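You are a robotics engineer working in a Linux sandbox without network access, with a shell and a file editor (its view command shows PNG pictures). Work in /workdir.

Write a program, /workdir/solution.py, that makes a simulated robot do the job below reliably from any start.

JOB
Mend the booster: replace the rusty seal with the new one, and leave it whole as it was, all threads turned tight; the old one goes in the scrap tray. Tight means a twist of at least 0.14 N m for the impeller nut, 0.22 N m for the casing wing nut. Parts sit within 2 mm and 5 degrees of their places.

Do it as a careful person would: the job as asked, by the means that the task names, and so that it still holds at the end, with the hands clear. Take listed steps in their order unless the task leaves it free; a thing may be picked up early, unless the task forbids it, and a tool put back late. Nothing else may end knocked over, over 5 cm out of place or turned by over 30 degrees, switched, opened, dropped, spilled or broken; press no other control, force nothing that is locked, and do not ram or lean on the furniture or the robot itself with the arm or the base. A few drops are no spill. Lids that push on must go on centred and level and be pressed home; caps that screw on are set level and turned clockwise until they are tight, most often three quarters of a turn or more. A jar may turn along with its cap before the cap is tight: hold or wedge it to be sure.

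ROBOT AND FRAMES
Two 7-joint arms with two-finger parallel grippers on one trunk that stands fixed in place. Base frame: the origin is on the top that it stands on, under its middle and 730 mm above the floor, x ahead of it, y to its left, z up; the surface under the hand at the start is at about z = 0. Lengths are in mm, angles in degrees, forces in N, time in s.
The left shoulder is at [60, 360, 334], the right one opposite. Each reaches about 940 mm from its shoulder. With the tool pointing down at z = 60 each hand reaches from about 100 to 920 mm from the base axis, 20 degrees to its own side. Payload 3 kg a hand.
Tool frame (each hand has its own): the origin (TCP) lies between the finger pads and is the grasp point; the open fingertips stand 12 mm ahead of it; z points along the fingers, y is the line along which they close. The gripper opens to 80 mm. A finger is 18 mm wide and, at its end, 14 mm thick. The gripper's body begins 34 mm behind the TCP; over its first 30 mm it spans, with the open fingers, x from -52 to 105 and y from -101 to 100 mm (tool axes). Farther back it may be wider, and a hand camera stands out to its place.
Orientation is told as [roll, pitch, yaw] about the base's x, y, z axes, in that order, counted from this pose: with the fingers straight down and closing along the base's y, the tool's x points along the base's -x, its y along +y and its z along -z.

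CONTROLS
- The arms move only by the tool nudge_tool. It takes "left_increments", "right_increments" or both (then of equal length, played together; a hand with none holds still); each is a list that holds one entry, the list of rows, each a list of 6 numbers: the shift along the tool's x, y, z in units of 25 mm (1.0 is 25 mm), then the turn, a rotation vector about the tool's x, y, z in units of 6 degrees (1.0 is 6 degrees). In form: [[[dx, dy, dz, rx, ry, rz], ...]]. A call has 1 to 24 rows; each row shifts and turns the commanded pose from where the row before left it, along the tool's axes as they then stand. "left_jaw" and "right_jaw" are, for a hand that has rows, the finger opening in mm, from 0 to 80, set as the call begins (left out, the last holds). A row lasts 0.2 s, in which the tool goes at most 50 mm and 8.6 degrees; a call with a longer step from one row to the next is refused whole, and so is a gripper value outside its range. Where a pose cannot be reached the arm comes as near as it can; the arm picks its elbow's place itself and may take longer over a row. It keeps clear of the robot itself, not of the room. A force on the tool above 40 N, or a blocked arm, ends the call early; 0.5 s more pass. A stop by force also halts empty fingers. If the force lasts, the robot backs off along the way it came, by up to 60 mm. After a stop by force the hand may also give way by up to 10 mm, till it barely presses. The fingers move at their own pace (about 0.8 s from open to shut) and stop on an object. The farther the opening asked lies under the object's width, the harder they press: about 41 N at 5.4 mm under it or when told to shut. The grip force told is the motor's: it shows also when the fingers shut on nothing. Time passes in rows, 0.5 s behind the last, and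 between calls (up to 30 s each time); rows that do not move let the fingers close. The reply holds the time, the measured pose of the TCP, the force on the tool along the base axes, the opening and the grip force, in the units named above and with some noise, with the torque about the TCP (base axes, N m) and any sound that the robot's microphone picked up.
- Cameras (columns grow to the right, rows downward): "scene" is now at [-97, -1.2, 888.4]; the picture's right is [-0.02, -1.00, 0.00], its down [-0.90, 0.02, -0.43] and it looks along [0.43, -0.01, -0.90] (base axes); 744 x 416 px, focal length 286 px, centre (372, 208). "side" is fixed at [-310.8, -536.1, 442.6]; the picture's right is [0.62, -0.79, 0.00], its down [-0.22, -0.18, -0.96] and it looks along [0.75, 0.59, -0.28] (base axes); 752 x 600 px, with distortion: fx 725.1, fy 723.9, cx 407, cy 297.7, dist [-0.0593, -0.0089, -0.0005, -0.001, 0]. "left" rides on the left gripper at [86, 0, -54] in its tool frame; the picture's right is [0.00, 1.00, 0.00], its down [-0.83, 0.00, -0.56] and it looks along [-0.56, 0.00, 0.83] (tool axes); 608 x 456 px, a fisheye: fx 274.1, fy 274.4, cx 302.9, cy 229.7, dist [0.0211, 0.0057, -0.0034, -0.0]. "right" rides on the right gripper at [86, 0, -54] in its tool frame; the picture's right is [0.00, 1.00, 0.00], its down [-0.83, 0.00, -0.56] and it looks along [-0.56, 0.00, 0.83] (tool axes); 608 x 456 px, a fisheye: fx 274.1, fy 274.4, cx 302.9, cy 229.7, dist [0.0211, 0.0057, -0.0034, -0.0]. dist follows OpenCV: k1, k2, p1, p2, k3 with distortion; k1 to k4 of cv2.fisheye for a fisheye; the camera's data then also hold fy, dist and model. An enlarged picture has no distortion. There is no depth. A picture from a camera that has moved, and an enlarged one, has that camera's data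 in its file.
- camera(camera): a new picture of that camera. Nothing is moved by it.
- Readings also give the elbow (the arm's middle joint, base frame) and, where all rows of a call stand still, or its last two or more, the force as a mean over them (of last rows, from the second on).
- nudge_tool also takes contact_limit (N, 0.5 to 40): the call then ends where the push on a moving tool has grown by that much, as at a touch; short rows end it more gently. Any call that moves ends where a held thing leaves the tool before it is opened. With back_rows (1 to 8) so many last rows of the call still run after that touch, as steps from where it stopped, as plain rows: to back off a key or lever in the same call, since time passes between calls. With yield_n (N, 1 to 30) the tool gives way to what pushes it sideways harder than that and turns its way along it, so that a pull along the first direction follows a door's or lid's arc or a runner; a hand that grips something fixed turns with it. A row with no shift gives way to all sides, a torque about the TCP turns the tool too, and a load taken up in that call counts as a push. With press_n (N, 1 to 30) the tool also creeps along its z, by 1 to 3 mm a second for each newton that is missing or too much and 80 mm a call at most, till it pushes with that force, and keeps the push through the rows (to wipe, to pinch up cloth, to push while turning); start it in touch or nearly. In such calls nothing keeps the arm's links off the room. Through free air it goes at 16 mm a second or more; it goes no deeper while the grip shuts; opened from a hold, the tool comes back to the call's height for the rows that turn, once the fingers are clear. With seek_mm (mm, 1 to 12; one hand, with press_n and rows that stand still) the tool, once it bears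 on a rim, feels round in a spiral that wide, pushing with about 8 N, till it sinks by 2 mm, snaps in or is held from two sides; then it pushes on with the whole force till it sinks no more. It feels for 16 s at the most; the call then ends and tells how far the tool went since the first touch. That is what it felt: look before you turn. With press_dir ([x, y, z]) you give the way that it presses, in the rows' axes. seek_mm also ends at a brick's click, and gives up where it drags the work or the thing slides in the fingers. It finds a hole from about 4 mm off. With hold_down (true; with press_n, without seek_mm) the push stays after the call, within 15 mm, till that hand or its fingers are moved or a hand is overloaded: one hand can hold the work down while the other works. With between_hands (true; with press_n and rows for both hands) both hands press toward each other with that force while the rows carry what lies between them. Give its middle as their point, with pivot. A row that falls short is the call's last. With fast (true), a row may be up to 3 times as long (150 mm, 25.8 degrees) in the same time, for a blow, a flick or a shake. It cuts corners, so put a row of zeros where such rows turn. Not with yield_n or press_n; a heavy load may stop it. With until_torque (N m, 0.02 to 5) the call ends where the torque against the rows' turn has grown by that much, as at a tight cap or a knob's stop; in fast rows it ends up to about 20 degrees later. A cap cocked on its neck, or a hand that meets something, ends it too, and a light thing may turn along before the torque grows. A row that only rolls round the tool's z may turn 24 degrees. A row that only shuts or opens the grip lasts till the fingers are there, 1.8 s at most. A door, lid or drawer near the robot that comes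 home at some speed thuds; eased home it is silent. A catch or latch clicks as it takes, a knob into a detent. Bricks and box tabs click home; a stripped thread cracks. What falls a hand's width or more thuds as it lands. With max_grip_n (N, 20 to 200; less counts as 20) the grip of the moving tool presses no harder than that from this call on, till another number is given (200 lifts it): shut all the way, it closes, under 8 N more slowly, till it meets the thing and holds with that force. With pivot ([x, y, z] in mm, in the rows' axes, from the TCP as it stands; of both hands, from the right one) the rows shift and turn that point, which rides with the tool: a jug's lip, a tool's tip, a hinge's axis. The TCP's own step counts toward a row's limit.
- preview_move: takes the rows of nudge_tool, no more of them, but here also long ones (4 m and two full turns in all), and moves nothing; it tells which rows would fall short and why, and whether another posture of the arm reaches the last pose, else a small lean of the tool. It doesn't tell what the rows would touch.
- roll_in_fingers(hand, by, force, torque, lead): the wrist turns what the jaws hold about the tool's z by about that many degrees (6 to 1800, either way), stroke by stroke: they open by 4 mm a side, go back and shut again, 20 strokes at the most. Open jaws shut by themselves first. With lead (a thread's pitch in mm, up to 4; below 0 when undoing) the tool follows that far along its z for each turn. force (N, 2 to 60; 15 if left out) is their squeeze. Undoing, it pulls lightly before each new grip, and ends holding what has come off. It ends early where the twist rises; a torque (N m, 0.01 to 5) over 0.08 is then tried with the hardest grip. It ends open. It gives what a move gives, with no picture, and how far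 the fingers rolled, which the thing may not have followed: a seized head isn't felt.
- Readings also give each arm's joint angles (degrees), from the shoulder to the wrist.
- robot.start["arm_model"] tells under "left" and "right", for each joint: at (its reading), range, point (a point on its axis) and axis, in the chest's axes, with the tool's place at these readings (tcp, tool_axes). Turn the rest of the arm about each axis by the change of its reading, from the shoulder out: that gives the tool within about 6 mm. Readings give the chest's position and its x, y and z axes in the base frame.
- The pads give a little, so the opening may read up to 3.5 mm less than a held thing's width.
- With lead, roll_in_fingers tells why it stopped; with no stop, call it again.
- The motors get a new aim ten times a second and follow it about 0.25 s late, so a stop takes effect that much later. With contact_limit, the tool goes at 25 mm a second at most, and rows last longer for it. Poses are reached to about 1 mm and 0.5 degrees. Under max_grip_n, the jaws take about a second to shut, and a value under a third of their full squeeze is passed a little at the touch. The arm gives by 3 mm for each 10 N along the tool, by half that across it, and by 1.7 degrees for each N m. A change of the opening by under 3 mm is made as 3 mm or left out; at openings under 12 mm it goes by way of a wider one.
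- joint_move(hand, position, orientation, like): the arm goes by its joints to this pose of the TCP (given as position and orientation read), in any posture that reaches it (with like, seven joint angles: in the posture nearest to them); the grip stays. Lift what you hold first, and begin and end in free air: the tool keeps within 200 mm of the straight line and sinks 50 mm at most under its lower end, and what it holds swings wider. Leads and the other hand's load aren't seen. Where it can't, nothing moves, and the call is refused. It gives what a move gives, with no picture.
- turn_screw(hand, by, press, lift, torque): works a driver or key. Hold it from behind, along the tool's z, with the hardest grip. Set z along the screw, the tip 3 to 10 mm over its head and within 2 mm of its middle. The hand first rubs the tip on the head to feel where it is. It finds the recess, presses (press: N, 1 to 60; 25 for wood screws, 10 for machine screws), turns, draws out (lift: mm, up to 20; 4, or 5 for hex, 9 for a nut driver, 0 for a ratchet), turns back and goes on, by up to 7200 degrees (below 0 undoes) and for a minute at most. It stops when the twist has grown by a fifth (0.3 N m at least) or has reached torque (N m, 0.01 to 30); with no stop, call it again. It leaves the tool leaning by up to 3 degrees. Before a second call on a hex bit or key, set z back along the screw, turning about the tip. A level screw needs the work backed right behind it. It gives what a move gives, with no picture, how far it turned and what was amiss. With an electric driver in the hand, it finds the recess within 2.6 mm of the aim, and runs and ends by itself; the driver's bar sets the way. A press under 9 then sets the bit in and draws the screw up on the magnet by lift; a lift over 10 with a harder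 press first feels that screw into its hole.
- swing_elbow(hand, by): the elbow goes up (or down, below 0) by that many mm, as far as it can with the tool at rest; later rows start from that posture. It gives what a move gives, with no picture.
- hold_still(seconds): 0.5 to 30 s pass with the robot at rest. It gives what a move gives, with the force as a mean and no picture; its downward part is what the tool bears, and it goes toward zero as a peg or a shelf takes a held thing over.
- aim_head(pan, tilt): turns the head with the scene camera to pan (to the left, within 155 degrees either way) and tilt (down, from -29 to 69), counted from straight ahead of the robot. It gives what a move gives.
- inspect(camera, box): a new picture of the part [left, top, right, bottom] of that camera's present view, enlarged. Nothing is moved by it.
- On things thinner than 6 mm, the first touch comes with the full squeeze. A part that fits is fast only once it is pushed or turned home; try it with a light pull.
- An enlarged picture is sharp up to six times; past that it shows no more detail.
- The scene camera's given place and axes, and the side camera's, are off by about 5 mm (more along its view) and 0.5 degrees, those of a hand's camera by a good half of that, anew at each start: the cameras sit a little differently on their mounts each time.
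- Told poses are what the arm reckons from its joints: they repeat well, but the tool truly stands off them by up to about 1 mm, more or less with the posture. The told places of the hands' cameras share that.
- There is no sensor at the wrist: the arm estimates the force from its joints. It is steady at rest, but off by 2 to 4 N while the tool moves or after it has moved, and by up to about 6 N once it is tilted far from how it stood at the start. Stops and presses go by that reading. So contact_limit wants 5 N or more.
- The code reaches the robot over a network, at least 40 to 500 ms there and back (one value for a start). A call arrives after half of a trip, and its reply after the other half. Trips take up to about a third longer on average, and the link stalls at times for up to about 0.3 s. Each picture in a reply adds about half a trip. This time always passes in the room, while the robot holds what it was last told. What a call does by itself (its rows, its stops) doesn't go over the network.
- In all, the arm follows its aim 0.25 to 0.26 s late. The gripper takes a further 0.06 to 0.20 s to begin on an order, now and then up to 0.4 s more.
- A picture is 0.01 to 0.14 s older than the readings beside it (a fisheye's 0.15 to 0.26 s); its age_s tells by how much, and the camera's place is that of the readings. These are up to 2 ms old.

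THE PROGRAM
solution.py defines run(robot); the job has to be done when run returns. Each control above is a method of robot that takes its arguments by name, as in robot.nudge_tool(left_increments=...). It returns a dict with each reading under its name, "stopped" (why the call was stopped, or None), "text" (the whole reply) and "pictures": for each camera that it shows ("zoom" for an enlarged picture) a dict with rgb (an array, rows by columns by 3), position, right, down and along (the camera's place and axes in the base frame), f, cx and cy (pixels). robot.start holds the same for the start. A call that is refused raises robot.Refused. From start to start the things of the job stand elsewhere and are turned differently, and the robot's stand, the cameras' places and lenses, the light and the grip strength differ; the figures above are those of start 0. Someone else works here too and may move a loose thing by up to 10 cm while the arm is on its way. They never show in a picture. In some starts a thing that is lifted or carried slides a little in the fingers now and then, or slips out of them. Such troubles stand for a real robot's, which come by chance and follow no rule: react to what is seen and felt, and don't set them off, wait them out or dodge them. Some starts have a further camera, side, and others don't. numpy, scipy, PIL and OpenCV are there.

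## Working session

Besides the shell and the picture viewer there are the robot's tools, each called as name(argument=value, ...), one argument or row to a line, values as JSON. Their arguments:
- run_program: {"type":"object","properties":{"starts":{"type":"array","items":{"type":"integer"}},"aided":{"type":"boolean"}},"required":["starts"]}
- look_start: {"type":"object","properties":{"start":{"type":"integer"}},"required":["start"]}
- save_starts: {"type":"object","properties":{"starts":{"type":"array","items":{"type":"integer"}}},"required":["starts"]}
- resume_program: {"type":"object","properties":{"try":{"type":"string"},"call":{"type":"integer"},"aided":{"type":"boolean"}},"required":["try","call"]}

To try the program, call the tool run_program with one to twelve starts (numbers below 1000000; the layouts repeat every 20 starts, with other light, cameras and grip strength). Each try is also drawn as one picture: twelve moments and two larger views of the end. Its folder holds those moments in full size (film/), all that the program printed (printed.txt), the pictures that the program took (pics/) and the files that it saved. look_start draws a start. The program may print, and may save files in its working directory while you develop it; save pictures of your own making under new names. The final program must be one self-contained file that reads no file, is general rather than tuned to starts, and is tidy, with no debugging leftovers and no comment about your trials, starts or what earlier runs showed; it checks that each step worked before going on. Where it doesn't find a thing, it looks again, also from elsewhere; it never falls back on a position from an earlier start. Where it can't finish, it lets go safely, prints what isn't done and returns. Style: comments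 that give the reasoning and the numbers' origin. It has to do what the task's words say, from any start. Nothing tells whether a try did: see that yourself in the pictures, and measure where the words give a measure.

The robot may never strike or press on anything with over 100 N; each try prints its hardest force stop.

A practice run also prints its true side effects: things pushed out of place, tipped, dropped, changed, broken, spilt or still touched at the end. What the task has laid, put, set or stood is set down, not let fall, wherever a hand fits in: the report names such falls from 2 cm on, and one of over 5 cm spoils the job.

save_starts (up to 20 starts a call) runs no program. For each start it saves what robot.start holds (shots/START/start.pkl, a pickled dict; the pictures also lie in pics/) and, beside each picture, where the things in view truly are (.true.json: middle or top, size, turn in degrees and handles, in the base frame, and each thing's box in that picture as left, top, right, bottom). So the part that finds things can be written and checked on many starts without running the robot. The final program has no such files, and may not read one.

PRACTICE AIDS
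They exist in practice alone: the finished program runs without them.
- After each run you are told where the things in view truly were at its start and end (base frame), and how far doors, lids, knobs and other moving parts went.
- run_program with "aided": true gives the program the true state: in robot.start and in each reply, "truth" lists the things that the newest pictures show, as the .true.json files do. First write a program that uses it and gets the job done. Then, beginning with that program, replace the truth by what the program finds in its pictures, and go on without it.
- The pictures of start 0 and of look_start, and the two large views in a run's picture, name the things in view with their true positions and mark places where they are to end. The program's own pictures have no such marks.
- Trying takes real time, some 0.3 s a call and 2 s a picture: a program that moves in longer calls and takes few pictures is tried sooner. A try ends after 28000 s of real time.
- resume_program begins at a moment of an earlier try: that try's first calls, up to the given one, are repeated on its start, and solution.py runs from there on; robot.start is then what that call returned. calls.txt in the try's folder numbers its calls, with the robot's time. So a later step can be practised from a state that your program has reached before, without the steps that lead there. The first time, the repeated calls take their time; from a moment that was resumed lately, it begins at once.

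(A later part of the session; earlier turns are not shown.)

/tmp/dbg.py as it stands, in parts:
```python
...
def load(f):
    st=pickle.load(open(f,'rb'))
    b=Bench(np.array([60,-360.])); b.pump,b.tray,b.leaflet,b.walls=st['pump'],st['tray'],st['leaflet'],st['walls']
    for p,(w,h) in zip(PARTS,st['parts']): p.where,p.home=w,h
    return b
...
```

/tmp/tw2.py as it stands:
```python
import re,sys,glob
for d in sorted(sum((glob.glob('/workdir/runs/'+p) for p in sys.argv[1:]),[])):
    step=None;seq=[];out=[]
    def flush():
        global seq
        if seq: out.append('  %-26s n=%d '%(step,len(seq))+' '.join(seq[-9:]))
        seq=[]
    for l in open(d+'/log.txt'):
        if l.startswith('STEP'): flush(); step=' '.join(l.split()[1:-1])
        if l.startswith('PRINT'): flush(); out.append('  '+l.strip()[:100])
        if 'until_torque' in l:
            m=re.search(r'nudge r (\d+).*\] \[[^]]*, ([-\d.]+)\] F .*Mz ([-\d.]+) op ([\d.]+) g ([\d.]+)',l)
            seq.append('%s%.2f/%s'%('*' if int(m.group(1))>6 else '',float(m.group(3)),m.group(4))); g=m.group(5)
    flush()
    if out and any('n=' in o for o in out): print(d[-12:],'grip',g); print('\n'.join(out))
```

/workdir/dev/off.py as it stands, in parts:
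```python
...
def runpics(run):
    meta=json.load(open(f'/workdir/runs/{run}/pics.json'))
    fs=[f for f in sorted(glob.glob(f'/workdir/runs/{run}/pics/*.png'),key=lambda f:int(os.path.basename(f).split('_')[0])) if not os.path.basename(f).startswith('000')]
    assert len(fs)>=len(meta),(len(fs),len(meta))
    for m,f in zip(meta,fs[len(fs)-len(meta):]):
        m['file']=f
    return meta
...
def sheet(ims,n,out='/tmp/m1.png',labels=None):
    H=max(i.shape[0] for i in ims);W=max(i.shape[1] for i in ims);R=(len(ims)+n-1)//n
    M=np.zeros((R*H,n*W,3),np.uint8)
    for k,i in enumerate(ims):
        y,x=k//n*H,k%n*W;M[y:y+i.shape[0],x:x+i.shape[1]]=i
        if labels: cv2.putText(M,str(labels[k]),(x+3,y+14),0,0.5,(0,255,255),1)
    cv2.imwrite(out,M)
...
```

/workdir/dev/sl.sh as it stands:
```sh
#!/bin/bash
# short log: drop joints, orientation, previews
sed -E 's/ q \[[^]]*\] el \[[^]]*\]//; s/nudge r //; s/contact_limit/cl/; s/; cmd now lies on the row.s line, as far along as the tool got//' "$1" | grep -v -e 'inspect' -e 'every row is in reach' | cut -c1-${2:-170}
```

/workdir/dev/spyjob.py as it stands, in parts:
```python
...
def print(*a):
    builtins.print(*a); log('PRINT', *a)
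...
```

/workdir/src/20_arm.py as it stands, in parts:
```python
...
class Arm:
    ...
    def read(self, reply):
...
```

```bash
cd /workdir && ls runs/033_start255 runs/033_start255/film; bash dev/sl.sh runs/033_start255/log.txt 200 | grep -v preview | grep -n -E 'STEP|PRINT|HOMES' ; python3 /tmp/tw2.py '033*' | head -60
```

```text
runs/033_start255:
calls.txt
film
film.png
log.txt
pics
pics.json
printed.txt
solution.py
state_install_casing.pkl
state_install_impeller.pkl
state_install_impeller_nut.pkl
state_install_left_wing_nut.pkl
state_install_new_seal.pkl
state_install_right_wing_nut.pkl
state_install_spacer.pkl
state_remove_casing.pkl
state_remove_impeller.pkl
state_remove_impeller_nut.pkl
state_remove_left_wing_nut.pkl
state_remove_right_wing_nut.pkl
state_remove_spacer.pkl
state_scrap_rusty_seal.pkl
state_share_bench_new_seal.pkl
state_tighten_left_wing_nut.pkl
state_tighten_right_wing_nut.pkl

runs/033_start255/film:
00_0s.png
01_40s.png
02_81s.png
03_121s.png
04_197s.png
05_308s.png
06_478s.png
07_625s.png
08_771s.png
09_906s.png
10_1114s.png
11_1357s.png
15:STEP share_bench new seal 24
19:HOMES ('left wing nut', array([165. ,  15. ,  14.5,  50. ,   0. ])) ('right wing nut', array([ 480. , -390. ,   14.5,   70. ,    0. ])) ('casing', array([ 420., -255.,   62.,   70.,    0.])) ('impelle
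20:STEP remove left wing nut 483
65:STEP remove right wing nut 532
112:STEP remove casing 583
131:STEP remove impeller nut 606
179:STEP remove impeller 658
198:STEP remove spacer 681
216:STEP scrap rusty seal 703
237:STEP install new seal 732
298:STEP install spacer 1275
345:STEP install impeller 1330
368:STEP install impeller nut 1357
439:STEP install casing 1431
465:STEP install right wing nut 1460
556:STEP install left wing nut 1554
629:STEP tighten right wing nut 1630
646:STEP tighten left wing nut 1647
667:PRINT The booster is mended.
033_start240 grip 42.1
  install impeller nut       n=36 -0.06/18.4 -0.06/18.4 -0.07/18.4 -0.11/18.4 0.02/18.4 0.37/18.4 0.54/18.4 0.47/18.7 0.36/19.8
  install right wing nut     n=57 0.23/14.8 0.12/14.8 0.15/14.4 0.06/14.4 0.18/14.8 0.32/14.8 0.29/14.8 0.36/14.8 0.43/14.8
  install left wing nut      n=39 0.32/14.8 0.24/14.8 0.29/14.8 0.51/14.8 0.39/14.8 0.53/14.8 0.54/14.8 0.58/15.1 0.68/15.1
  tighten right wing nut     n=4 0.22/14.8 0.17/14.4 0.20/14.4 0.70/14.8
  tighten left wing nut      n=4 0.13/14.8 0.33/14.4 0.30/14.4 0.64/14.8
  PRINT The booster is mended.
033_start243 grip 39.1
  install impeller nut       n=35 -0.02/18.4 0.10/18.4 0.06/18.4 -0.02/18.4 0.06/18.4 0.05/18.4 0.20/18.4 0.33/18.4 0.25/19.6
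  PRINT Trying again: the casing has slid in the fingers.
  PRINT Trying again: the casing has slid in the fingers.
  install right wing nut     n=51 0.13/14.6 0.10/14.4 0.20/14.4 0.21/14.6 0.28/14.6 0.28/14.6 0.31/14.6 0.27/14.8 0.46/14.8
  PRINT Trying again: the left wing nut slipped out of the fingers.
  install left wing nut      n=37 0.28/14.6 0.37/14.6 0.31/14.6 0.23/14.6 0.40/14.6 0.56/14.6 0.22/14.6 0.36/14.6 0.84/14.8
  tighten right wing nut     n=4 0.08/14.6 0.33/14.4 0.16/14.4 0.72/14.8
  tighten left wing nut      n=5 0.07/14.6 0.06/14.4 0.02/14.4 0.58/14.8 0.76/15.2
  PRINT The booster is mended.
033_start245 grip 29.4
  install impeller nut       n=35 -0.09/18.5 -0.02/18.5 0.06/18.5 0.10/18.5 0.09/18.5 0.16/18.5 0.20/18.5 0.41/19.0 0.22/20.0
  PRINT Trying again: the casing has slid in the fingers.
  install right wing nut     n=58 0.17/14.7 0.24/14.7 0.18/14.8 0.17/14.8 0.36/14.8 0.40/14.8 0.36/15.0 0.35/15.0 0.48/15.1
  install left wing nut      n=29 0.46/15.0 0.43/15.0 0.51/15.0 0.45/15.0 0.35/15.1 0.53/15.1 0.60/15.1 0.59/15.1 0.71/15.1
  tighten right wing nut     n=5 0.10/14.8 0.33/14.6 0.01/14.6 0.33/15.1 0.74/15.5
  tighten left wing nut      n=8 0.14/14.8 0.06/14.7 0.06/14.6 0.42/14.8 0.61/15.0 0.57/15.0 0.46/15.1 0.65/15.1
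  PRINT The booster is mended.
033_start251 grip 38.9
  install impeller nut       n=36 -0.01/18.3 -0.06/18.3 -0.09/18.3 -0.21/18.3 -0.14/18.3 0.17/18.4 0.22/18.4 0.15/19.5 0.14/20.2
  install right wing nut     n=59 0.14/14.7 0.09/14.7 0.14/14.7 0.21/14.8 0.26/14.8 0.38/14.8 0.40/15.0 0.37/15.0 0.59/15.1
  install left wing nut      n=37 0.19/14.8 0.20/14.8 0.28/14.8 0.27/14.8 0.48/14.8 0.19/14.8 0.33/14.8 0.47/15.1 0.90/16.1
  tighten right wing nut     n=5 0.03/14.7 -0.01/14.5 0.11/14.2 0.32/14.8 0.64/15.1
  tighten left wing nut      n=6 -0.11/14.7 -0.11/14.5 0.01/14.2 0.26/14.7 0.55/15.1 0.90/15.4
  PRINT The booster is mended.
033_start252 grip 41.0
  install impeller nut       n=35 0.00/18.2 0.06/18.2 0.01/18.2 -0.04/18.2 0.06/18.2 0.17/18.4 0.29/18.4 0.30/18.8 0.34/19.8
  install right wing nut     n=57 0.13/14.6 0.12/14.6 0.31/14.5 0.10/14.3 0.14/14.3 0.18/14.6 0.35/14.6 0.31/14.6 0.45/14.6
  install left wing nut      n=42 0.33/14.6 0.48/14.6 0.37/14.8 0.36/14.6 0.44/14.8 0.51/14.8 0.38/14.8 0.47/15.0 0.86/15.2
  tighten right wing nut     n=5 0.23/14.6 0.29/14.5 0.37/14.3 0.62/14.8 0.64/15.0
  tighten left wing nut      n=5 0.16/14.6 0.24/14.5 0.24/14.3 0.49/14.6 0.73/15.2
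  PRINT The booster is mended.
033_start254 grip 45.1
  install impeller nut       n=37 -0.21/18.2 -0.26/18.2 -0.07/18.2 -0.15/18.2 0.07/18.2 0.12/18.4 0.29/18.6 0.20/19.4 0.16/20.3
  install right wing nut     n=57 -0.02/14.2 0.05/14.6 0.11/14.6 0.11/14.6 0.26/14.6 0.29/14.7 0.40/14.7 0.35/14.7 0.46/14.7
  install left wing nut      n=38 0.00/14.7 0.11/14.6 0.32/14.7 0.35/14.7 0.50/14.7 0.30/14.7 0.22/14.7 0.49/15.0 0.63/15.0
  tighten right wing nut     n=7 0.06/14.6 0.00/14.6 -0.01/14.2 0.55/14.7 0.56/15.0 0.60/15.0 0.63/15.0
  tighten left wing nut      n=7 -0.06/14.6 0.04/14.6 0.04/14.2 0.50/14.7 0.56/15.0 0.61/15.0 0.79/15.2
  PRINT The booster is mended.
033_start255 grip 35.3
  install impeller nut       n=35 -0.11/18.4 -0.03/18.4 -0.07/18.4 -0.07/18.4 -0.12/18.4 -0.03/18.4 0.22/18.5 0.24/18.7 0.14/19.7
  install right wing nut     n=52 0.02/14.4 0.03/14.6 0.06/14.7 0.19/14.7 0.13/14.7 0.16/14.8 0.31/14.8 0.33/14.9 0.41/15.0
  install left wing nut      n=36 0.19/14.8 0.26/14.8 0.14/14.8 0.19/14.8 0.34/14.8 0.27/14.8 0.39/14.9 0.46/14.9 0.70/15.0
  tighten right wing nut     n=5 -0.19/14.7 0.04/14.4 -0.04/14.4 0.49/14.9 1.07/17.4
  tighten left wing nut      n=6 -0.05/14.7 0.12/14.6 -0.07/14.4 0.23/14.7 0.44/15.2 0.83/15.8
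  PRINT The booster is mended.
033_start257 grip 30.1
  install impeller nut       n=35 0.05/18.5 -0.11/18.5 -0.06/18.5 -0.04/18.5 0.01/18.5 0.03/18.5 0.21/18.5 0.30/18.9 0.16/20.0
  install right wing nut     n=51 0.08/14.4 0.10/14.8 0.17/14.8 0.17/14.8 0.18/14.8 0.20/14.8 0.34/15.2 0.29/15.2 0.53/15.2
  install left wing nut      n=39 0.26/14.8 0.24/14.8 0.25/14.8 0.25/14.8 0.33/14.8 0.29/14.8 0.34/15.2 0.46/15.5 0.93/17.0
  tighten right wing nut     n=6 0.13/14.8 0.01/14.8 0.07/14.4 0.45/14.8 0.60/15.5 1.09/18.5
  tighten left wing nut      n=5 0.05/14.8 -0.02/14.8 -0.03/14.4 0.32/14.8 0.69/15.5
  PRINT The booster is mended.
```

```bash
cd /workdir && python3 - <<'E'
import json
m=json.load(open('runs/033_start255/pics.json'))
last=None
for p in m:
    for t in p['truth'] or []:
        if 'leaf' in t['name'] or 'sheet' in t['name'] or 'manual' in t['name']:
            k=(tuple(round(x) for x in t['centre']),round(t['yaw']))
            if k!=last: print(p['n'],t['name'],k)
            last=k
print({t['name'] for p in m for t in p['truth'] or []})
E
grep HOMES runs/033_start255/log.txt
```

```text
6 booster pump leaflet ((488, 70, 133), -92)
1300 booster pump leaflet ((503, 74, 133), -88)
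1319 booster pump leaflet ((505, 76, 133), -88)
{'red pole coil', 'blue booster casing', 'booster pump leaflet', 'yellow pole coil', 'new seal', 'white seal spacer', 'scrap tray', 'upper motor shield', 'rusty seal', 'impeller nut', 'casing wing nut', 'cream cooling fan', 'closed pump impeller'}
HOMES ('left wing nut', array([165. ,  15. ,  14.5,  50. ,   0. ])) ('right wing nut', array([ 480. , -390. ,   14.5,   70. ,    0. ])) ('casing', array([ 420., -255.,   62.,   70.,    0.])) ('impeller nut', array([180. , -60. ,  14.5, 170. ,   0. ])) ('impeller', array([ 525. , -330. ,   14.5,  100. ,    0. ])) ('spacer', array([ 540., -270.,   14.,   40.,    0.])) ('rusty seal', array([271.03860157, -98.31637332,  24.        ,  96.        ,   0.        ])) ('new seal', array([ 405., -360.,   15.,   60.,    0.])) [ 81.92  61.63  16.98 160.    12.  ]
```

```bash
cd /workdir && python3 - <<'E'
import json
m=json.load(open('runs/033_start255/pics.json'))
for p in m:
    if 1200<p['n']<1340 or 700<p['n']<1200:
        print(p['n'],[ (tuple(round(x) for x in t['centre']),round(t['yaw'])) for t in p['truth'] or [] if 'leaf' in t['name']], [(tuple(round(x) for x in t['centre'])) for t in p['truth'] or [] if 'spacer' in t['name']])
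E
awk '/STEP install new seal/,/STEP install impeller /' runs/033_start255/log.txt | grep -v preview | grep -v inspect | sed 's/nudge r //' | cut -c1-220 | tail -75
```

```text
707 [((488, 70, 133), -92)] []
718 [((488, 70, 133), -92)] []
731 [((488, 70, 133), -92)] []
732 [((488, 70, 133), -92)] []
736 [((488, 70, 133), -92)] []
1212 [] []
1216 [((488, 70, 133), -92)] []
1238 [] []
1246 [] []
1259 [((488, 70, 133), -92)] []
1275 [((488, 70, 133), -92)] []
1280 [((488, 70, 133), -92)] [(541, -269, 5)]
1288 [((488, 70, 133), -92)] [(541, -269, 5)]
1300 [((503, 74, 133), -88)] [(541, -269, 5)]
1307 [((503, 74, 133), -88)] [(541, -269, 5)]
1319 [((505, 76, 133), -88)] [(306, 39, 146)]
1330 [((505, 76, 133), -88)] [(305, 40, 103)]
1335 [((505, 76, 133), -88)] []
  #1248 t681 2  [404.2, -361.1, 31.8] [-0.3, -0.1, 60.1] F [-0.1, -1.3, -0.4] Mz -0.23 op 41.7 g 0.1 q [52, 22, -37, 157, 68, 14, -110] el [208, -249, 603]  
  #1249 t682 2  [404.2, -361.2, 31.8] [-0.3, -0.1, 60.1] F [-0.3, -1.5, -0.4] Mz -0.22 op 41.7 g 0.2 q [52, 22, -37, 157, 68, 14, -110] el [208, -249, 603]  
  #1250 t683 6 contact_limit=8 [405.8, -360.2, 14.8] [-0.3, -0.1, 60.1] F [-0.7, 0.0, -0.7] Mz -0.17 op 41.7 g 0.3 q [48, 26, -32, 154, 75, 14, -116] el [225, -240, 589]  
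  #1251 t685 1 jaw=0.0 [405.7, -360.1, 14.8] [-0.3, -0.1, 60.1] F [-0.7, -0.2, -0.8] Mz -0.16 op 26.9 g 34.5 q [48, 26, -32, 154, 75, 14, -116] el [225, -240, 589]  
  #1252 t688 5  [406.3, -360.7, 214.1] [-0.1, 0.0, 60.1] F [-1.3, -1.1, -0.6] Mz -0.15 op 26.9 g 35.0 q [131, 38, -126, 161, 40, 51, -90] el [8, -197, 612]  
  #1253 t690 swing r 0 hand=right by=200 [406.2, -360.7, 214.2] [-0.1, 0.0, 60.1] F [-0.1, -0.4, -0.7] Mz -0.18 op 26.9 g 34.5 q [157, 27, -154, 163, 17, 43, -72] el [3, -297, 649]  right hand out of reach, approached as
  #1254 t691 joint r 0 hand=right position=[404.9596836650163, -360.7564408971835, 215.0] orientation=[0.0, 0.0, 59.979550374919775] like=[106.9, 26.9, -104.30000000000001, 163.1, 16.8, 42.6, -72.4] [405.4, -361.5, 214.7
  #1255 t693 joint r 0 hand=right position=[405.4, -361.5, 214.7] orientation=[0.0, 0.0, 59.979550374919775] like=[88.1, 33.6, -83.6, 161.9, 32.9, 47.6, -84.3] [405.5, -361.6, 214.7] [-0.1, 0.0, 60.1] F [0.3, -0.5, -0.6]
  #1256 t693 joint r 0 hand=right position=[405.5, -361.6, 214.7] orientation=[0.0, 0.0, 59.979550374919775] like=[85.5, 35.0, -80.9, 161.7, 35.3, 48.7, -86.2] [405.5, -361.6, 214.8] [-0.1, 0.0, 60.1] F [0.3, -0.5, -0.7]
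  #1258 t697 16  [305.8, 40.7, 158.2] [0.3, -0.1, 89.7] F [-1.5, -0.3, -0.2] Mz -0.06 op 26.9 g 34.5 q [143, 40, -83, 139, 55, 51, -69] el [-60, -168, 569]  
FIT held new seal [305.95  39.59 143.13 -65.42  -0.96   0.  ] share 0.91 guess [ 0.2 -0.2 -0.3  0.  -1.   0. ] true [306.  40. 143. 112.   1.   0.]
SLIDE 0.32
  #1260 t699 2  [305.1, 40.5, 153.5] [0.2, 0.0, 89.6] F [-2.0, -0.8, -0.3] Mz -0.04 op 26.9 g 34.8 q [143, 40, -82, 139, 56, 51, -70] el [-60, -167, 568]  
  #1261 t700 2  [304.9, 40.4, 152.4] [0.3, -0.1, 89.6] F [-1.9, -0.2, -0.4] Mz -0.01 op 26.9 g 35.3 q [143, 40, -82, 139, 56, 51, -70] el [-59, -166, 568]  
  #1262 t700 2  [304.9, 41.4, 152.4] [0.3, 0.0, 89.6] F [-1.5, -0.9, -0.3] Mz -0.04 op 26.9 g 34.8 q [142, 40, -82, 139, 56, 51, -70] el [-59, -166, 568]  
  #1263 t705 24 contact_limit=7 [305.5, 40.9, 128.8] [0.3, 0.0, 89.6] F [-1.6, -1.1, -4.0] Mz -0.16 op 26.9 g 34.6 q [138, 40, -76, 139, 58, 48, -71] el [-52, -154, 562]  19: TOUCH; cmd now lies on the row's line, as far
  #1264 t709 19 contact_limit=28.0 [305.2, 40.9, 107.4] [0.3, -0.1, 89.7] F [-4.4, -2.7, 12.4] Mz -0.11 op 26.9 g 34.9 q [135, 41, -72, 138, 61, 46, -72] el [-45, -144, 555]  
  #1265 t711 1 jaw=42.0 [305.3, 40.8, 107.4] [0.2, 0.0, 89.7] F [-0.2, 0.3, 0.1] Mz -0.1 op 41.9 g 0.0 q [135, 41, -72, 138, 61, 46, -72] el [-45, -144, 555]  
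  #1266 t712 3  [305.1, 41.3, 133.2] [0.2, -0.1, 89.6] F [0.0, -0.5, -1.2] Mz -0.13 op 41.9 g 0.1 q [139, 39, -77, 139, 57, 48, -70] el [-48, -159, 567]  
  #1267 t713 3 jaw=16.0 [305.1, 39.5, 133.4] [-0.3, -0.1, 89.6] F [0.4, -0.5, -1.4] Mz -0.12 op 15.9 g 0.2 q [140, 39, -77, 139, 57, 47, -70] el [-50, -160, 568]  
  #1268 t718 23 contact_limit=30.0 [305.5, 39.5, 110.5] [0.0, 0.0, 89.6] F [-0.9, -0.9, -0.1] Mz -0.14 op 15.9 g 0.0 q [135, 40, -72, 139, 60, 45, -72] el [-44, -147, 559]  23: TOUCH; cmd now lies on the row's line, as f
  #1269 t719 3  [305.6, 39.1, 133.3] [0.0, -0.1, 89.6] F [-0.4, -1.0, 0.0] Mz -0.19 op 15.9 g 0.0 q [139, 38, -77, 139, 56, 47, -70] el [-47, -161, 570]  
  #1270 t721 3  [305.1, 39.3, 214.2] [0.0, -0.2, 89.6] F [-0.8, -0.6, -0.5] Mz -0.08 op 15.9 g 0.0 q [152, 38, -95, 138, 48, 56, -65] el [-69, -198, 587]  
  #1271 t722 swing r 0 hand=right by=200 [305.3, 39.4, 214.5] [-0.1, -0.1, 89.6] F [-1.3, -1.5, -1.5] Mz -0.15 op 15.9 g 0.1 q [160, 16, -101, 141, 23, 44, -48] el [19, -259, 642]  right hand out of reach, approached as 
  #1272 t725 joint r 0 hand=right position=[305.59900451734785, 38.957409930227875, 215.0] orientation=[6.3611093629270335e-15, -0.09999999999999377, 89.6] like=[109.9, 16.2, -50.900000000000006, 141.0, 22.9, 44.4, -47.9
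  #1274 t726 4 jaw=42.0 [304.8, 39.1, 159.8] [0.0, 0.2, 89.7] F [-1.2, -0.6, -0.4] Mz -0.05 op 41.9 g 0.0 q [93, 4, -34, 143, 4, 33, -34] el [101, -265, 644]  
FIT pump new seal [304.94  39.46  82.35  -0.19   0.     0.  ] share 0.82 guess [-0.1 -0.2  0.4  0.   0.   0. ] true [305.  40.  82. 112.   0.   0.]
STEP install spacer 1275
  #1277 t727 2  [305.0, 38.7, 215.1] [-0.1, 0.2, 89.7] F [-0.6, -1.1, -1.1] Mz -0.13 op 41.9 g 0.1 q [92, -4, -34, 142, -4, 42, -28] el [104, -312, 654]  
  #1279 t731 15  [540.1, -269.8, 216.4] [0.2, -0.1, 120.1] F [-1.0, -1.5, -0.3] Mz -0.1 op 41.9 g 0.1 q [99, -11, -88, 137, -16, 44, -98] el [151, -405, 645]  
FIT fit15 spacer [ 540.37 -269.28    0.    -49.89    0.      0.  ] share 0.86 guess [-0.3  0.3  0.   0.   0.   0. ] true [ 541. -269.    0.  -50.    0.    0.]
  #1282 t732 swing r 0 hand=right by=200 [540.0, -270.2, 216.2] [0.2, -0.1, 120.0] F [-1.6, -1.0, 0.3] Mz -0.06 op 41.9 g 0.0 q [96, -5, -86, 138, -7, 43, -105] el [144, -370, 650]  right hand out of reach, approached as
  #1283 t735 joint r 0 hand=right position=[540.3465744440027, -269.70249351743627, 215.84] orientation=[0.0, 0.0, 119.99999999999999] like=[46.0, -4.6, -35.5, 137.8, -6.6, 43.0, -104.6] [540.8, -270.1, 215.9] [-0.2, 0.2
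  #1284 t737 joint r 0 hand=right position=[540.8, -270.1, 215.9] orientation=[0.0, 0.0, 119.99999999999999] like=[22.400000000000006, -0.8, -11.799999999999997, 138.0, -1.2, 42.1, -108.5] [540.8, -270.1, 216.0] [-0.2, 0
  #1285 t739 joint r 0 hand=right position=[540.8, -270.1, 216.0] orientation=[0.0, 0.0, 119.99999999999999] like=[22.400000000000006, -0.8, -11.799999999999997, 138.0, -1.2, 42.1, -108.5] [540.8, -270.0, 215.9] [-0.2, 0
  #1287 t743 17 jaw=34.0 [539.5, -269.0, 63.3] [0.3, 0.1, 40.2] F [-1.4, -1.8, -1.3] Mz -0.21 op 33.9 g 0.0 q [53, 27, -37, 136, 38, 27, -57] el [222, -229, 586]  
FIT fit4 spacer [ 541.   -269.25    0.    -49.89    0.      0.  ] share 0.91 guess [0.6 0.  0.  0.  0.  0. ] true [ 541. -269.    0.  -50.    0.    0.]
  #1289 t745 5  [540.4, -269.0, 24.5] [0.3, 0.1, 40.3] F [0.0, -0.7, 0.9] Mz -0.11 op 33.9 g 0.1 q [49, 33, -32, 134, 46, 24, -62] el [245, -215, 560]  
  #1290 t746 2  [541.6, -269.1, 24.3] [0.3, 0.1, 40.3] F [-0.6, -0.7, 0.4] Mz -0.17 op 33.9 g 0.0 q [49, 33, -32, 134, 46, 24, -62] el [246, -215, 560]  the right forearm leant on something, up to 5 N
  #1291 t747 2  [540.1, -268.9, 24.5] [0.3, 0.1, 40.3] F [-0.3, -1.0, 0.3] Mz -0.15 op 33.9 g 0.0 q [49, 33, -32, 134, 46, 24, -62] el [245, -215, 560]  
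  #1292 t748 4 contact_limit=8 [540.3, -269.1, 22.0] [0.3, 0.1, 40.3] F [-0.5, -0.9, 0.6] Mz -0.14 op 33.9 g 0.1 q [48, 34, -31, 134, 46, 24, -62] el [247, -214, 559]  3: the arm was blocked; cmd is now the measured one 
  #1294 t750 5  [540.5, -269.0, 215.4] [0.1, 0.0, 40.2] F [-1.2, -0.9, -0.1] Mz -0.22 op 33.9 g 0.1 q [74, 0, -63, 138, 0, 42, -29] el [140, -347, 650]  
  #1295 t752 joint r 0 hand=right position=[540.5569059695381, -268.8821319299688, 215.0] orientation=[3.1805546814635168e-15, 0.09999999999999377, 40.29947639670528] like=[23.5, -0.4, -12.700000000000003, 137.8, -0.4, 4
  #1296 t754 joint r 0 hand=right position=[540.7, -268.9, 215.2] orientation=[3.1805546814635168e-15, 0.09999999999999377, 40.29947639670528] like=[23.400000000000006, -0.3, -12.700000000000003, 137.8, -0.2, 42.5, -29.4
  #1297 t757 joint r 0 hand=right position=[540.7, -269.0, 215.2] orientation=[3.1805546814635168e-15, 0.09999999999999377, 40.29947639670528] like=[23.400000000000006, -0.3, -12.700000000000003, 137.8, -0.2, 42.5, -29.4
  #1299 t760 12  [540.7, -269.0, 215.0] [0.0, 0.3, 120.1] F [-1.0, -0.4, -0.1] Mz -0.16 op 33.9 g 0.1 q [70, 0, -59, 138, -1, 42, -109] el [140, -346, 650]  
FIT fit15 spacer [ 540.7  -269.46    0.    -49.89    0.      0.  ] share 0.92 guess [-0.3 -0.2  0.   0.   0.   0. ] true [ 541. -269.    0.  -50.    0.    0.]
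  #1302 t762 joint r 0 hand=right position=[540.8183303355656, -269.10114576528497, 215.0] orientation=[0.0, 0.0, 119.99999999999999] like=[19.900000000000006, -0.4, -9.100000000000001, 137.9, -0.9, 42.2, -108.6] [540.7,
  #1303 t765 joint r 0 hand=right position=[540.7, -268.9, 214.6] orientation=[0.0, 0.0, 119.99999999999999] like=[19.799999999999997, -0.3, -9.0, 137.9, -0.9, 42.2, -108.5] [540.7, -268.9, 214.7] [0.0, 0.3, 120.0] F [-1
  #1304 t767 joint r 0 hand=right position=[540.7, -268.9, 214.7] orientation=[0.0, 0.0, 119.99999999999999] like=[19.799999999999997, -0.3, -9.0, 137.9, -0.9, 42.2, -108.5] [540.7, -268.8, 214.7] [0.0, 0.3, 120.0] F [-1
  #1306 t771 18 jaw=34.0 [539.7, -269.3, 62.9] [0.3, -0.1, 40.2] F [-0.7, -0.4, -0.1] Mz -0.17 op 33.9 g 0.1 q [52, 27, -36, 137, 38, 26, -56] el [223, -232, 587]  
FIT fit4 spacer [ 541.19 -269.45    0.    -49.89    0.      0.  ] share 0.90 guess [0.5 0.  0.  0.  0.  0. ] true [ 541. -269.    0.  -50.    0.    0.]
  #1308 t773 5  [540.8, -269.5, 24.8] [0.3, -0.1, 40.2] F [-0.6, -0.9, 0.4] Mz -0.19 op 33.9 g 0.0 q [47, 33, -31, 134, 45, 23, -62] el [247, -219, 562]  
  #1309 t774 2  [541.6, -268.2, 25.0] [0.3, -0.1, 40.2] F [-0.7, -1.5, 0.3] Mz -0.15 op 33.9 g 0.1 q [47, 33, -31, 134, 45, 24, -61] el [247, -219, 562]  
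  #1310 t775 2  [541.6, -269.4, 25.0] [0.3, -0.1, 40.2] F [-0.8, -1.2, 0.4] Mz -0.18 op 33.9 g 0.0 q [47, 33, -30, 134, 45, 23, -62] el [247, -219, 562]  
  #1311 t776 4 contact_limit=8 [541.1, -270.0, 13.4] [0.3, -0.1, 40.2] F [0.1, -1.0, 0.7] Mz -0.1 op 33.9 g 0.1 q [46, 34, -29, 133, 46, 22, -63] el [254, -218, 555]  the right forearm leant on something, up to 7 N
  #1312 t778 1 jaw=0.0 [541.2, -270.0, 13.5] [0.3, -0.1, 40.2] F [0.2, -1.0, 0.8] Mz -0.11 op 21.0 g 35.2 q [46, 34, -29, 133, 46, 22, -63] el [254, -218, 555]  
  #1313 t779 6  [541.1, -271.6, 214.5] [0.3, -0.1, 40.2] F [-1.3, -1.3, -0.4] Mz -0.22 op 21.0 g 34.9 q [70, 0, -60, 138, 0, 42, -30] el [141, -346, 650]  
  #1314 t782 joint r 0 hand=right position=[541.1861634460391, -269.4529392541573, 215.0] orientation=[0.0, 0.0, 40.109310006842584] like=[20.5, -0.2, -10.200000000000003, 137.8, 0.2, 42.4, -30.0] [541.3, -269.5, 214.8] 
  #1315 t784 joint r 0 hand=right position=[541.3, -269.5, 214.8] orientation=[0.0, 0.0, 40.109310006842584] like=[20.5, -0.1, -9.899999999999999, 137.7, 0.3, 42.4, -29.9] [541.3, -269.5, 214.8] [0.3, -0.1, 40.2] F [-1.2
  #1316 t786 joint r 0 hand=right position=[541.3, -269.5, 214.8] orientation=[0.0, 0.0, 40.109310006842584] like=[20.5, -0.1, -9.899999999999999, 137.7, 0.3, 42.4, -29.9] [541.3, -269.5, 214.8] [0.3, -0.1, 40.2] F [-1.3
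  #1318 t790 18  [305.7, 38.8, 154.7] [-0.3, 0.1, 89.6] F [-0.7, -1.1, -0.2] Mz -0.11 op 21.0 g 35.4 q [89, 5, -30, 144, 4, 32, -34] el [103, -262, 643]  
FIT held spacer [305.82  38.61 141.7   -0.49  -0.58   0.  ] share 0.90 guess [ 0.1 -0.5  0.5  0.  -0.6  0. ] true [306.  39. 141.   0.   1.   0.]
SLIDE 0.26
  #1320 t792 2  [306.1, 40.1, 150.8] [-0.3, 0.1, 89.6] F [-0.6, -1.2, 0.1] Mz -0.04 op 21.0 g 35.3 q [89, 6, -30, 143, 5, 32, -35] el [103, -258, 641]  
  #1321 t792 2  [304.6, 39.0, 151.3] [-0.2, 0.1, 89.6] F [-0.5, -1.2, -0.1] Mz -0.14 op 21.0 g 35.0 q [89, 6, -30, 144, 5, 32, -34] el [103, -259, 642]  
  #1322 t793 2  [304.6, 39.1, 151.3] [-0.3, 0.1, 89.6] F [-0.5, -1.1, 0.0] Mz -0.14 op 21.0 g 34.6 q [89, 6, -30, 144, 5, 32, -34] el [103, -259, 642]  
  #1323 t799 24 contact_limit=7 [305.0, 39.0, 115.5] [-0.3, 0.0, 89.6] F [-1.0, 0.4, -1.4] Mz -0.11 op 21.0 g 35.2 q [91, 12, -31, 144, 13, 27, -40] el [100, -225, 629]  
  #1324 t800 4 contact_limit=7 [304.9, 39.0, 111.3] [-0.2, 0.1, 89.6] F [-1.6, -0.5, -0.5] Mz -0.2 op 21.0 g 34.6 q [90, 13, -30, 143, 14, 26, -41] el [100, -221, 627]  4: TOUCH; cmd now lies on the row's line, as far al
  #1325 t801 1 jaw=34.0 [304.9, 39.0, 111.3] [-0.2, 0.1, 89.6] F [-1.7, -1.0, -0.7] Mz -0.2 op 34.0 g 0.0 q [90, 13, -30, 143, 14, 26, -41] el [100, -221, 627]  
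  #1326 t802 2  [304.8, 38.7, 141.4] [-0.3, 0.1, 89.6] F [-0.2, -1.1, -0.5] Mz -0.18 op 34.0 g 0.0 q [92, 7, -32, 144, 7, 30, -36] el [101, -249, 638]  
  #1327 t803 2  [305.6, 39.0, 214.7] [0.2, 0.1, 89.6] F [-0.7, -1.2, -0.3] Mz -0.14 op 34.0 g 0.1 q [91, -4, -33, 142, -3, 42, -29] el [104, -311, 654]  
  #1329 t805 4 jaw=34.0 [305.7, 40.3, 160.5] [0.3, 0.1, 90.1] F [-0.6, 0.2, -1.3] Mz -0.12 op 34.0 g 0.0 q [90, 4, -32, 143, 4, 34, -35] el [103, -265, 644]  
FIT pump spacer [305.21  38.1   99.28  -0.19   0.     0.  ] share 0.82 guess [ 0.2 -1.6  1.3  0.   0.   0. ] true [305.  40.  98.   0.   0.   0.]
STEP install impeller 1330
```

```bash
cd /workdir && for r in runs/02[58]_* runs/033_*; do if grep -q -E 'left the tool|slipped|slid' $r/log.txt; then echo "== $r"; bash dev/sl.sh $r/log.txt 230 | grep -v preview | grep -B2 -A1 -E 'left the tool' | cut -c1-230; grep -E 'SLIDE' $r/log.txt | tr '\n' ' '; echo; fi; done | head -120
```

```text
== runs/025_start133
SLIDE 0.44 SLIDE 0.99 SLIDE 0.28 SLIDE 0.22 SLIDE 0.66 SLIDE 0.48 SLIDE 0.3 SLIDE 0.51 SLIDE 0.3 SLIDE 0.36 SLIDE 0.12 SLIDE 3.08 SLIDE 0.47 SLIDE 0.65 SLIDE 0.35 
== runs/028_start224
SLIDE 0.55 SLIDE 0.49 SLIDE 0.24 SLIDE 0.35 SLIDE 1.53 SLIDE 0.33 SLIDE 0.32 SLIDE 0.48 SLIDE 0.37 
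== runs/028_start236
  #351 t639 5 cl=8 [390.6, -45.0, 14.8] [-0.3, -0.3, 119.8] F [-0.1, -0.3, 1.4] Mz 0.11 op 74.1 g 0.0  
  #352 t641 1 jaw=0.0 [390.6, -45.0, 14.8] [-0.2, -0.3, 119.8] F [0.0, -0.3, 1.3] Mz 0.12 op 57.4 g 28.7  
  #353 t642 6  [390.1, -45.4, 145.0] [-0.2, -0.2, 119.8] F [0.5, -0.9, 0.9] Mz -0.09 op 0.0 g 22.3  4: the held thing left the tool; cmd is now the measured one 
PRINT Trying again: the impeller slipped out of the fingers.
--
  #462 t826 9 cl=8 [540.4, -194.5, 62.3] [0.1, -0.1, 80.1] F [-0.2, -0.4, 0.8] Mz 0.06 op 54.1 g 0.1  
  #463 t827 1 jaw=0.0 [540.2, -194.6, 61.9] [0.0, -0.1, 80.1] F [-0.7, -0.5, 0.8] Mz 0.08 op 37.8 g 29.2  
  #464 t829 4  [539.9, -195.1, 214.8] [0.1, -0.1, 80.1] F [-0.6, 0.1, -0.5] Mz 0.06 op 0.0 g 22.9  4: the held thing left the tool; cmd is now the measured one heard: thud
PRINT Trying again: the casing slipped out of the fingers.
--
  #510 t883 9 cl=8 [611.8, -161.6, 66.1] [0.0, -23.8, 51.8] F [0.1, -0.1, 0.2] Mz 0.09 op 54.4 g 0.0  
  #511 t884 1 jaw=0.0 [611.7, -161.5, 66.2] [0.0, -23.8, 51.8] F [0.3, 0.1, 0.4] Mz 0.09 op 37.8 g 28.8  
  #512 t886 5  [575.2, -207.5, 197.0] [-0.1, -24.0, 52.2] F [-1.2, -0.3, -0.2] Mz -0.03 op 0.0 g 22.6  5: the held thing left the tool; cmd is now the measured one 
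PRINT Trying again: the casing slipped out of the fingers.
SLIDE 0.19 SLIDE 0.35 SLIDE 0.12 SLIDE 0.42 SLIDE 0.28 SLIDE 0.27 SLIDE 0.92 
== runs/033_start241
  #202 t513 13 jaw=0.0 [305.0, -9.8, 140.3] [-0.2, -0.1, -170.2] F [0.0, 0.1, 0.1] Mz 0.06 op 18.4 g 35.8  
  #203 t514 3  [305.3, -9.9, 144.3] [-0.2, -0.1, -170.2] F [0.1, -0.5, -0.6] Mz -0.12 op 18.4 g 36.1  
  #204 t516 2  [305.1, -10.4, 215.8] [-0.2, -0.1, -170.2] F [0.2, 0.2, 0.5] Mz -0.13 op 0.0 g 25.0  2: the held thing left the tool; cmd is now the measured one 
PRINT Trying again: the impeller nut slipped out of the fingers.

== runs/033_start243
  #630 t1086 7 cl=8 [540.4, -359.5, 14.1] [-0.1, 0.2, -15.7] F [-0.2, 0.1, 0.5] Mz 0.08 op 38.8 g 0.2  
  #631 t1087 1 jaw=0.0 [540.4, -359.5, 14.2] [-0.1, 0.2, -15.7] F [-0.4, 0.1, 0.7] Mz 0.06 op 14.8 g 38.7  
  #632 t1089 6  [540.6, -360.4, 214.7] [-0.1, 0.2, -15.7] F [-0.9, 1.3, -1.3] Mz 0.02 op 0.0 g 30.5  6: the held thing left the tool; cmd is now the measured one heard: thud
PRINT Trying again: the left wing nut slipped out of the fingers.
SLIDE 0.8 SLIDE 0.45 SLIDE 0.36 SLIDE 0.33 SLIDE 3.03 SLIDE 4.51 SLIDE 0.34 SLIDE 0.36 SLIDE 0.83 
== runs/033_start244
  #306 t438 13 jaw=0.0 [305.0, 40.1, 140.7] [0.0, 0.0, -166.4] F [-1.8, -0.7, -1.7] Mz -0.07 op 18.5 g 26.8  
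  #307 t439 3  [304.9, 40.0, 144.7] [0.0, -0.1, -166.5] F [-3.6, -0.4, -2.8] Mz -0.01 op 18.5 g 26.8  
  #308 t440 2  [305.0, 40.0, 215.0] [0.0, -0.1, -166.5] F [-0.8, -1.6, -3.0] Mz -0.03 op 0.0 g 21.0  2: the held thing left the tool; cmd is now the measured one heard: thud
PRINT Trying again: the impeller nut slipped out of the fingers.
SLIDE 0.67 SLIDE 0.63 SLIDE 1.08 
== runs/033_start245
SLIDE 0.38 SLIDE 0.18 SLIDE 0.52 SLIDE 0.34 SLIDE 6.91 SLIDE 0.46 SLIDE 0.74 SLIDE 0.38 
```

```bash
cd /workdir && python3 - <<'E'
import json
for r,name,n0 in (('028_start236','impeller',353),('028_start236','casing',464),('028_start236','casing',512),('033_start241','impeller nut',204),('033_start243','wing',632),('033_start244','impeller nut',308)):
    m=json.load(open(f'runs/{r}/pics.json'))
    b=[p for p in m if p['n']<n0][-3:];a=[p for p in m if p['n']>n0][:3]
    print(r,name)
    for p in b[-1:]+a:
        print('  ',p['n'],[({k:v for k,v in t.items() if k not in('box','name','handles')}) for t in p['truth'] or [] if name in t['name'] and (name!='impeller' or 'nut' not in t['name']) and (name!='casing' or 'wing' not in t['name'])])
E
```

```text
028_start236 impeller
   347 [{'centre': [390.0, -45.0, 6.0], 'size': [58.0, 58.0, 12.0], 'yaw': -60.0, 'tilt': 0, 'foot_top_z': [0.0, 12.0]}]
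   358 [{'centre': [391.0, -45.0, 6.0], 'size': [58.0, 58.0, 12.0], 'yaw': -60.0, 'tilt': 0, 'foot_top_z': [0.0, 12.0]}]
   362 [{'centre': [391.0, -45.0, 6.0], 'size': [58.0, 58.0, 12.0], 'yaw': -60.0, 'tilt': 0, 'foot_top_z': [0.0, 12.0]}]
   369 [{'centre': [305.0, 140.0, 149.0], 'size': [58.0, 58.0, 12.0], 'yaw': -90.0, 'tilt': 0, 'foot_top_z': [143.0, 155.0]}]
028_start236 casing
   458 [{'centre': [538.0, -206.0, 34.0], 'size': [135.0, 103.0, 68.0], 'yaw': -10.0, 'tilt': 0, 'foot_top_z': [0.0, 68.0]}]
   468 [{'centre': [605.0, -170.0, 34.0], 'size': [135.0, 103.0, 68.0], 'yaw': -38.0, 'tilt': 0, 'foot_top_z': [0.0, 68.0]}]
   472 [{'centre': [605.0, -170.0, 34.0], 'size': [135.0, 103.0, 68.0], 'yaw': -38.0, 'tilt': 0, 'foot_top_z': [0.0, 68.0]}]
   473 [{'centre': [605.0, -170.0, 34.0], 'size': [135.0, 103.0, 68.0], 'yaw': -38.0, 'tilt': 0, 'foot_top_z': [0.0, 68.0]}]
028_start236 casing
   508 [{'centre': [605.0, -170.0, 34.0], 'size': [135.0, 103.0, 68.0], 'yaw': -38.0, 'tilt': 0, 'foot_top_z': [0.0, 68.0]}]
   517 [{'centre': [591.0, -188.0, 34.0], 'size': [135.0, 103.0, 68.0], 'yaw': -38.0, 'tilt': 0, 'foot_top_z': [0.0, 68.0]}]
   521 [{'centre': [591.0, -188.0, 34.0], 'size': [135.0, 103.0, 68.0], 'yaw': -38.0, 'tilt': 0, 'foot_top_z': [0.0, 68.0]}]
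   522 [{'centre': [591.0, -188.0, 34.0], 'size': [135.0, 103.0, 68.0], 'yaw': -38.0, 'tilt': 0, 'foot_top_z': [0.0, 68.0]}]
033_start241 impeller nut
   169 [{'centre': [305.0, -10.0, 125.0], 'size': [19.0, 22.0, 13.0], 'yaw': -90.0, 'tilt': 0, 'foot_top_z': [119.0, 132.0]}]
   209 [{'centre': [282.0, -24.0, 126.0], 'size': [19.0, 22.0, 13.0], 'yaw': -153.0, 'tilt': 90, 'foot_top_z': [117.0, 136.0]}]
   213 [{'centre': [282.0, -24.0, 126.0], 'size': [19.0, 22.0, 13.0], 'yaw': -153.0, 'tilt': 90, 'foot_top_z': [117.0, 136.0]}]
   218 [{'centre': [282.0, -24.0, 126.0], 'size': [19.0, 22.0, 13.0], 'yaw': -153.0, 'tilt': 90, 'foot_top_z': [117.0, 136.0]}]
033_start243 wing
   626 [{'centre': [540.0, -360.0, 10.0], 'size': [37.0, 16.0, 20.0], 'yaw': 164.0, 'tilt': 0, 'foot_top_z': [0.0, 20.0]}, {'centre': [255.0, -68.0, 137.0], 'size': [37.0, 16.0, 20.0], 'yaw': -52.0, 'tilt': 0, 'foot_top_z': [127.0, 146.0]}]
   636 [{'centre': [542.0, -361.0, 10.0], 'size': [37.0, 16.0, 20.0], 'yaw': 156.0, 'tilt': 0, 'foot_top_z': [0.0, 20.0]}, {'centre': [255.0, -68.0, 137.0], 'size': [37.0, 16.0, 20.0], 'yaw': -52.0, 'tilt': 0, 'foot_top_z': [127.0, 146.0]}]
   641 [{'centre': [542.0, -361.0, 10.0], 'size': [37.0, 16.0, 20.0], 'yaw': 156.0, 'tilt': 0, 'foot_top_z': [0.0, 20.0]}, {'centre': [255.0, -68.0, 137.0], 'size': [37.0, 16.0, 20.0], 'yaw': -52.0, 'tilt': 0, 'foot_top_z': [127.0, 146.0]}]
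   649 [{'centre': [255.0, 49.0, 152.0], 'size': [37.0, 16.0, 20.0], 'yaw': 75.0, 'tilt': 0, 'foot_top_z': [142.0, 162.0]}, {'centre': [255.0, -68.0, 137.0], 'size': [37.0, 16.0, 20.0], 'yaw': -52.0, 'tilt': 0, 'foot_top_z': [127.0, 146.0]}]
033_start244 impeller nut
   272 [{'centre': [305.0, 40.0, 125.0], 'size': [19.0, 22.0, 13.0], 'yaw': -90.0, 'tilt': 0, 'foot_top_z': [119.0, 132.0]}]
   313 [{'centre': [442.0, 111.0, 7.0], 'size': [19.0, 22.0, 13.0], 'yaw': 36.0, 'tilt': 0, 'foot_top_z': [0.0, 13.0]}]
   316 [{'centre': [442.0, 111.0, 7.0], 'size': [19.0, 22.0, 13.0], 'yaw': 36.0, 'tilt': 0, 'foot_top_z': [0.0, 13.0]}]
   321 [{'centre': [442.0, 111.0, 7.0], 'size': [19.0, 22.0, 13.0], 'yaw': 36.0, 'tilt': 0, 'foot_top_z': [0.0, 13.0]}]
```

```bash
cd /workdir && cat > /tmp/a.py <<'E'
exec(open('/workdir/dev/off.py').read())
ims=[];lab=[]
m=runpics('033_start241')
sel=[p for p in m if p['n']>204][:3]
m2=runpics('033_start244')
sel+=[p for p in m2 if p['n']>308][:3]
m3=runpics('033_start243')
for part in ('left wing nut','casing','impeller nut','impeller','spacer','new seal'):
    sel+=[p for p in m3 if p.get('part')==part and p.get('kind')=='fit15'][-1:]
for p in sel:
    im=cv2.imread(p['file']);lab.append('%d %s %s'%(p['n'],p.get('kind'),im.shape[:2]));ims.append(cv2.resize(im,(400,400),interpolation=cv2.INTER_AREA))
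sheet(ims,4,labels=lab)
E
python3 /tmp/a.py
```

```text
(no output)
```

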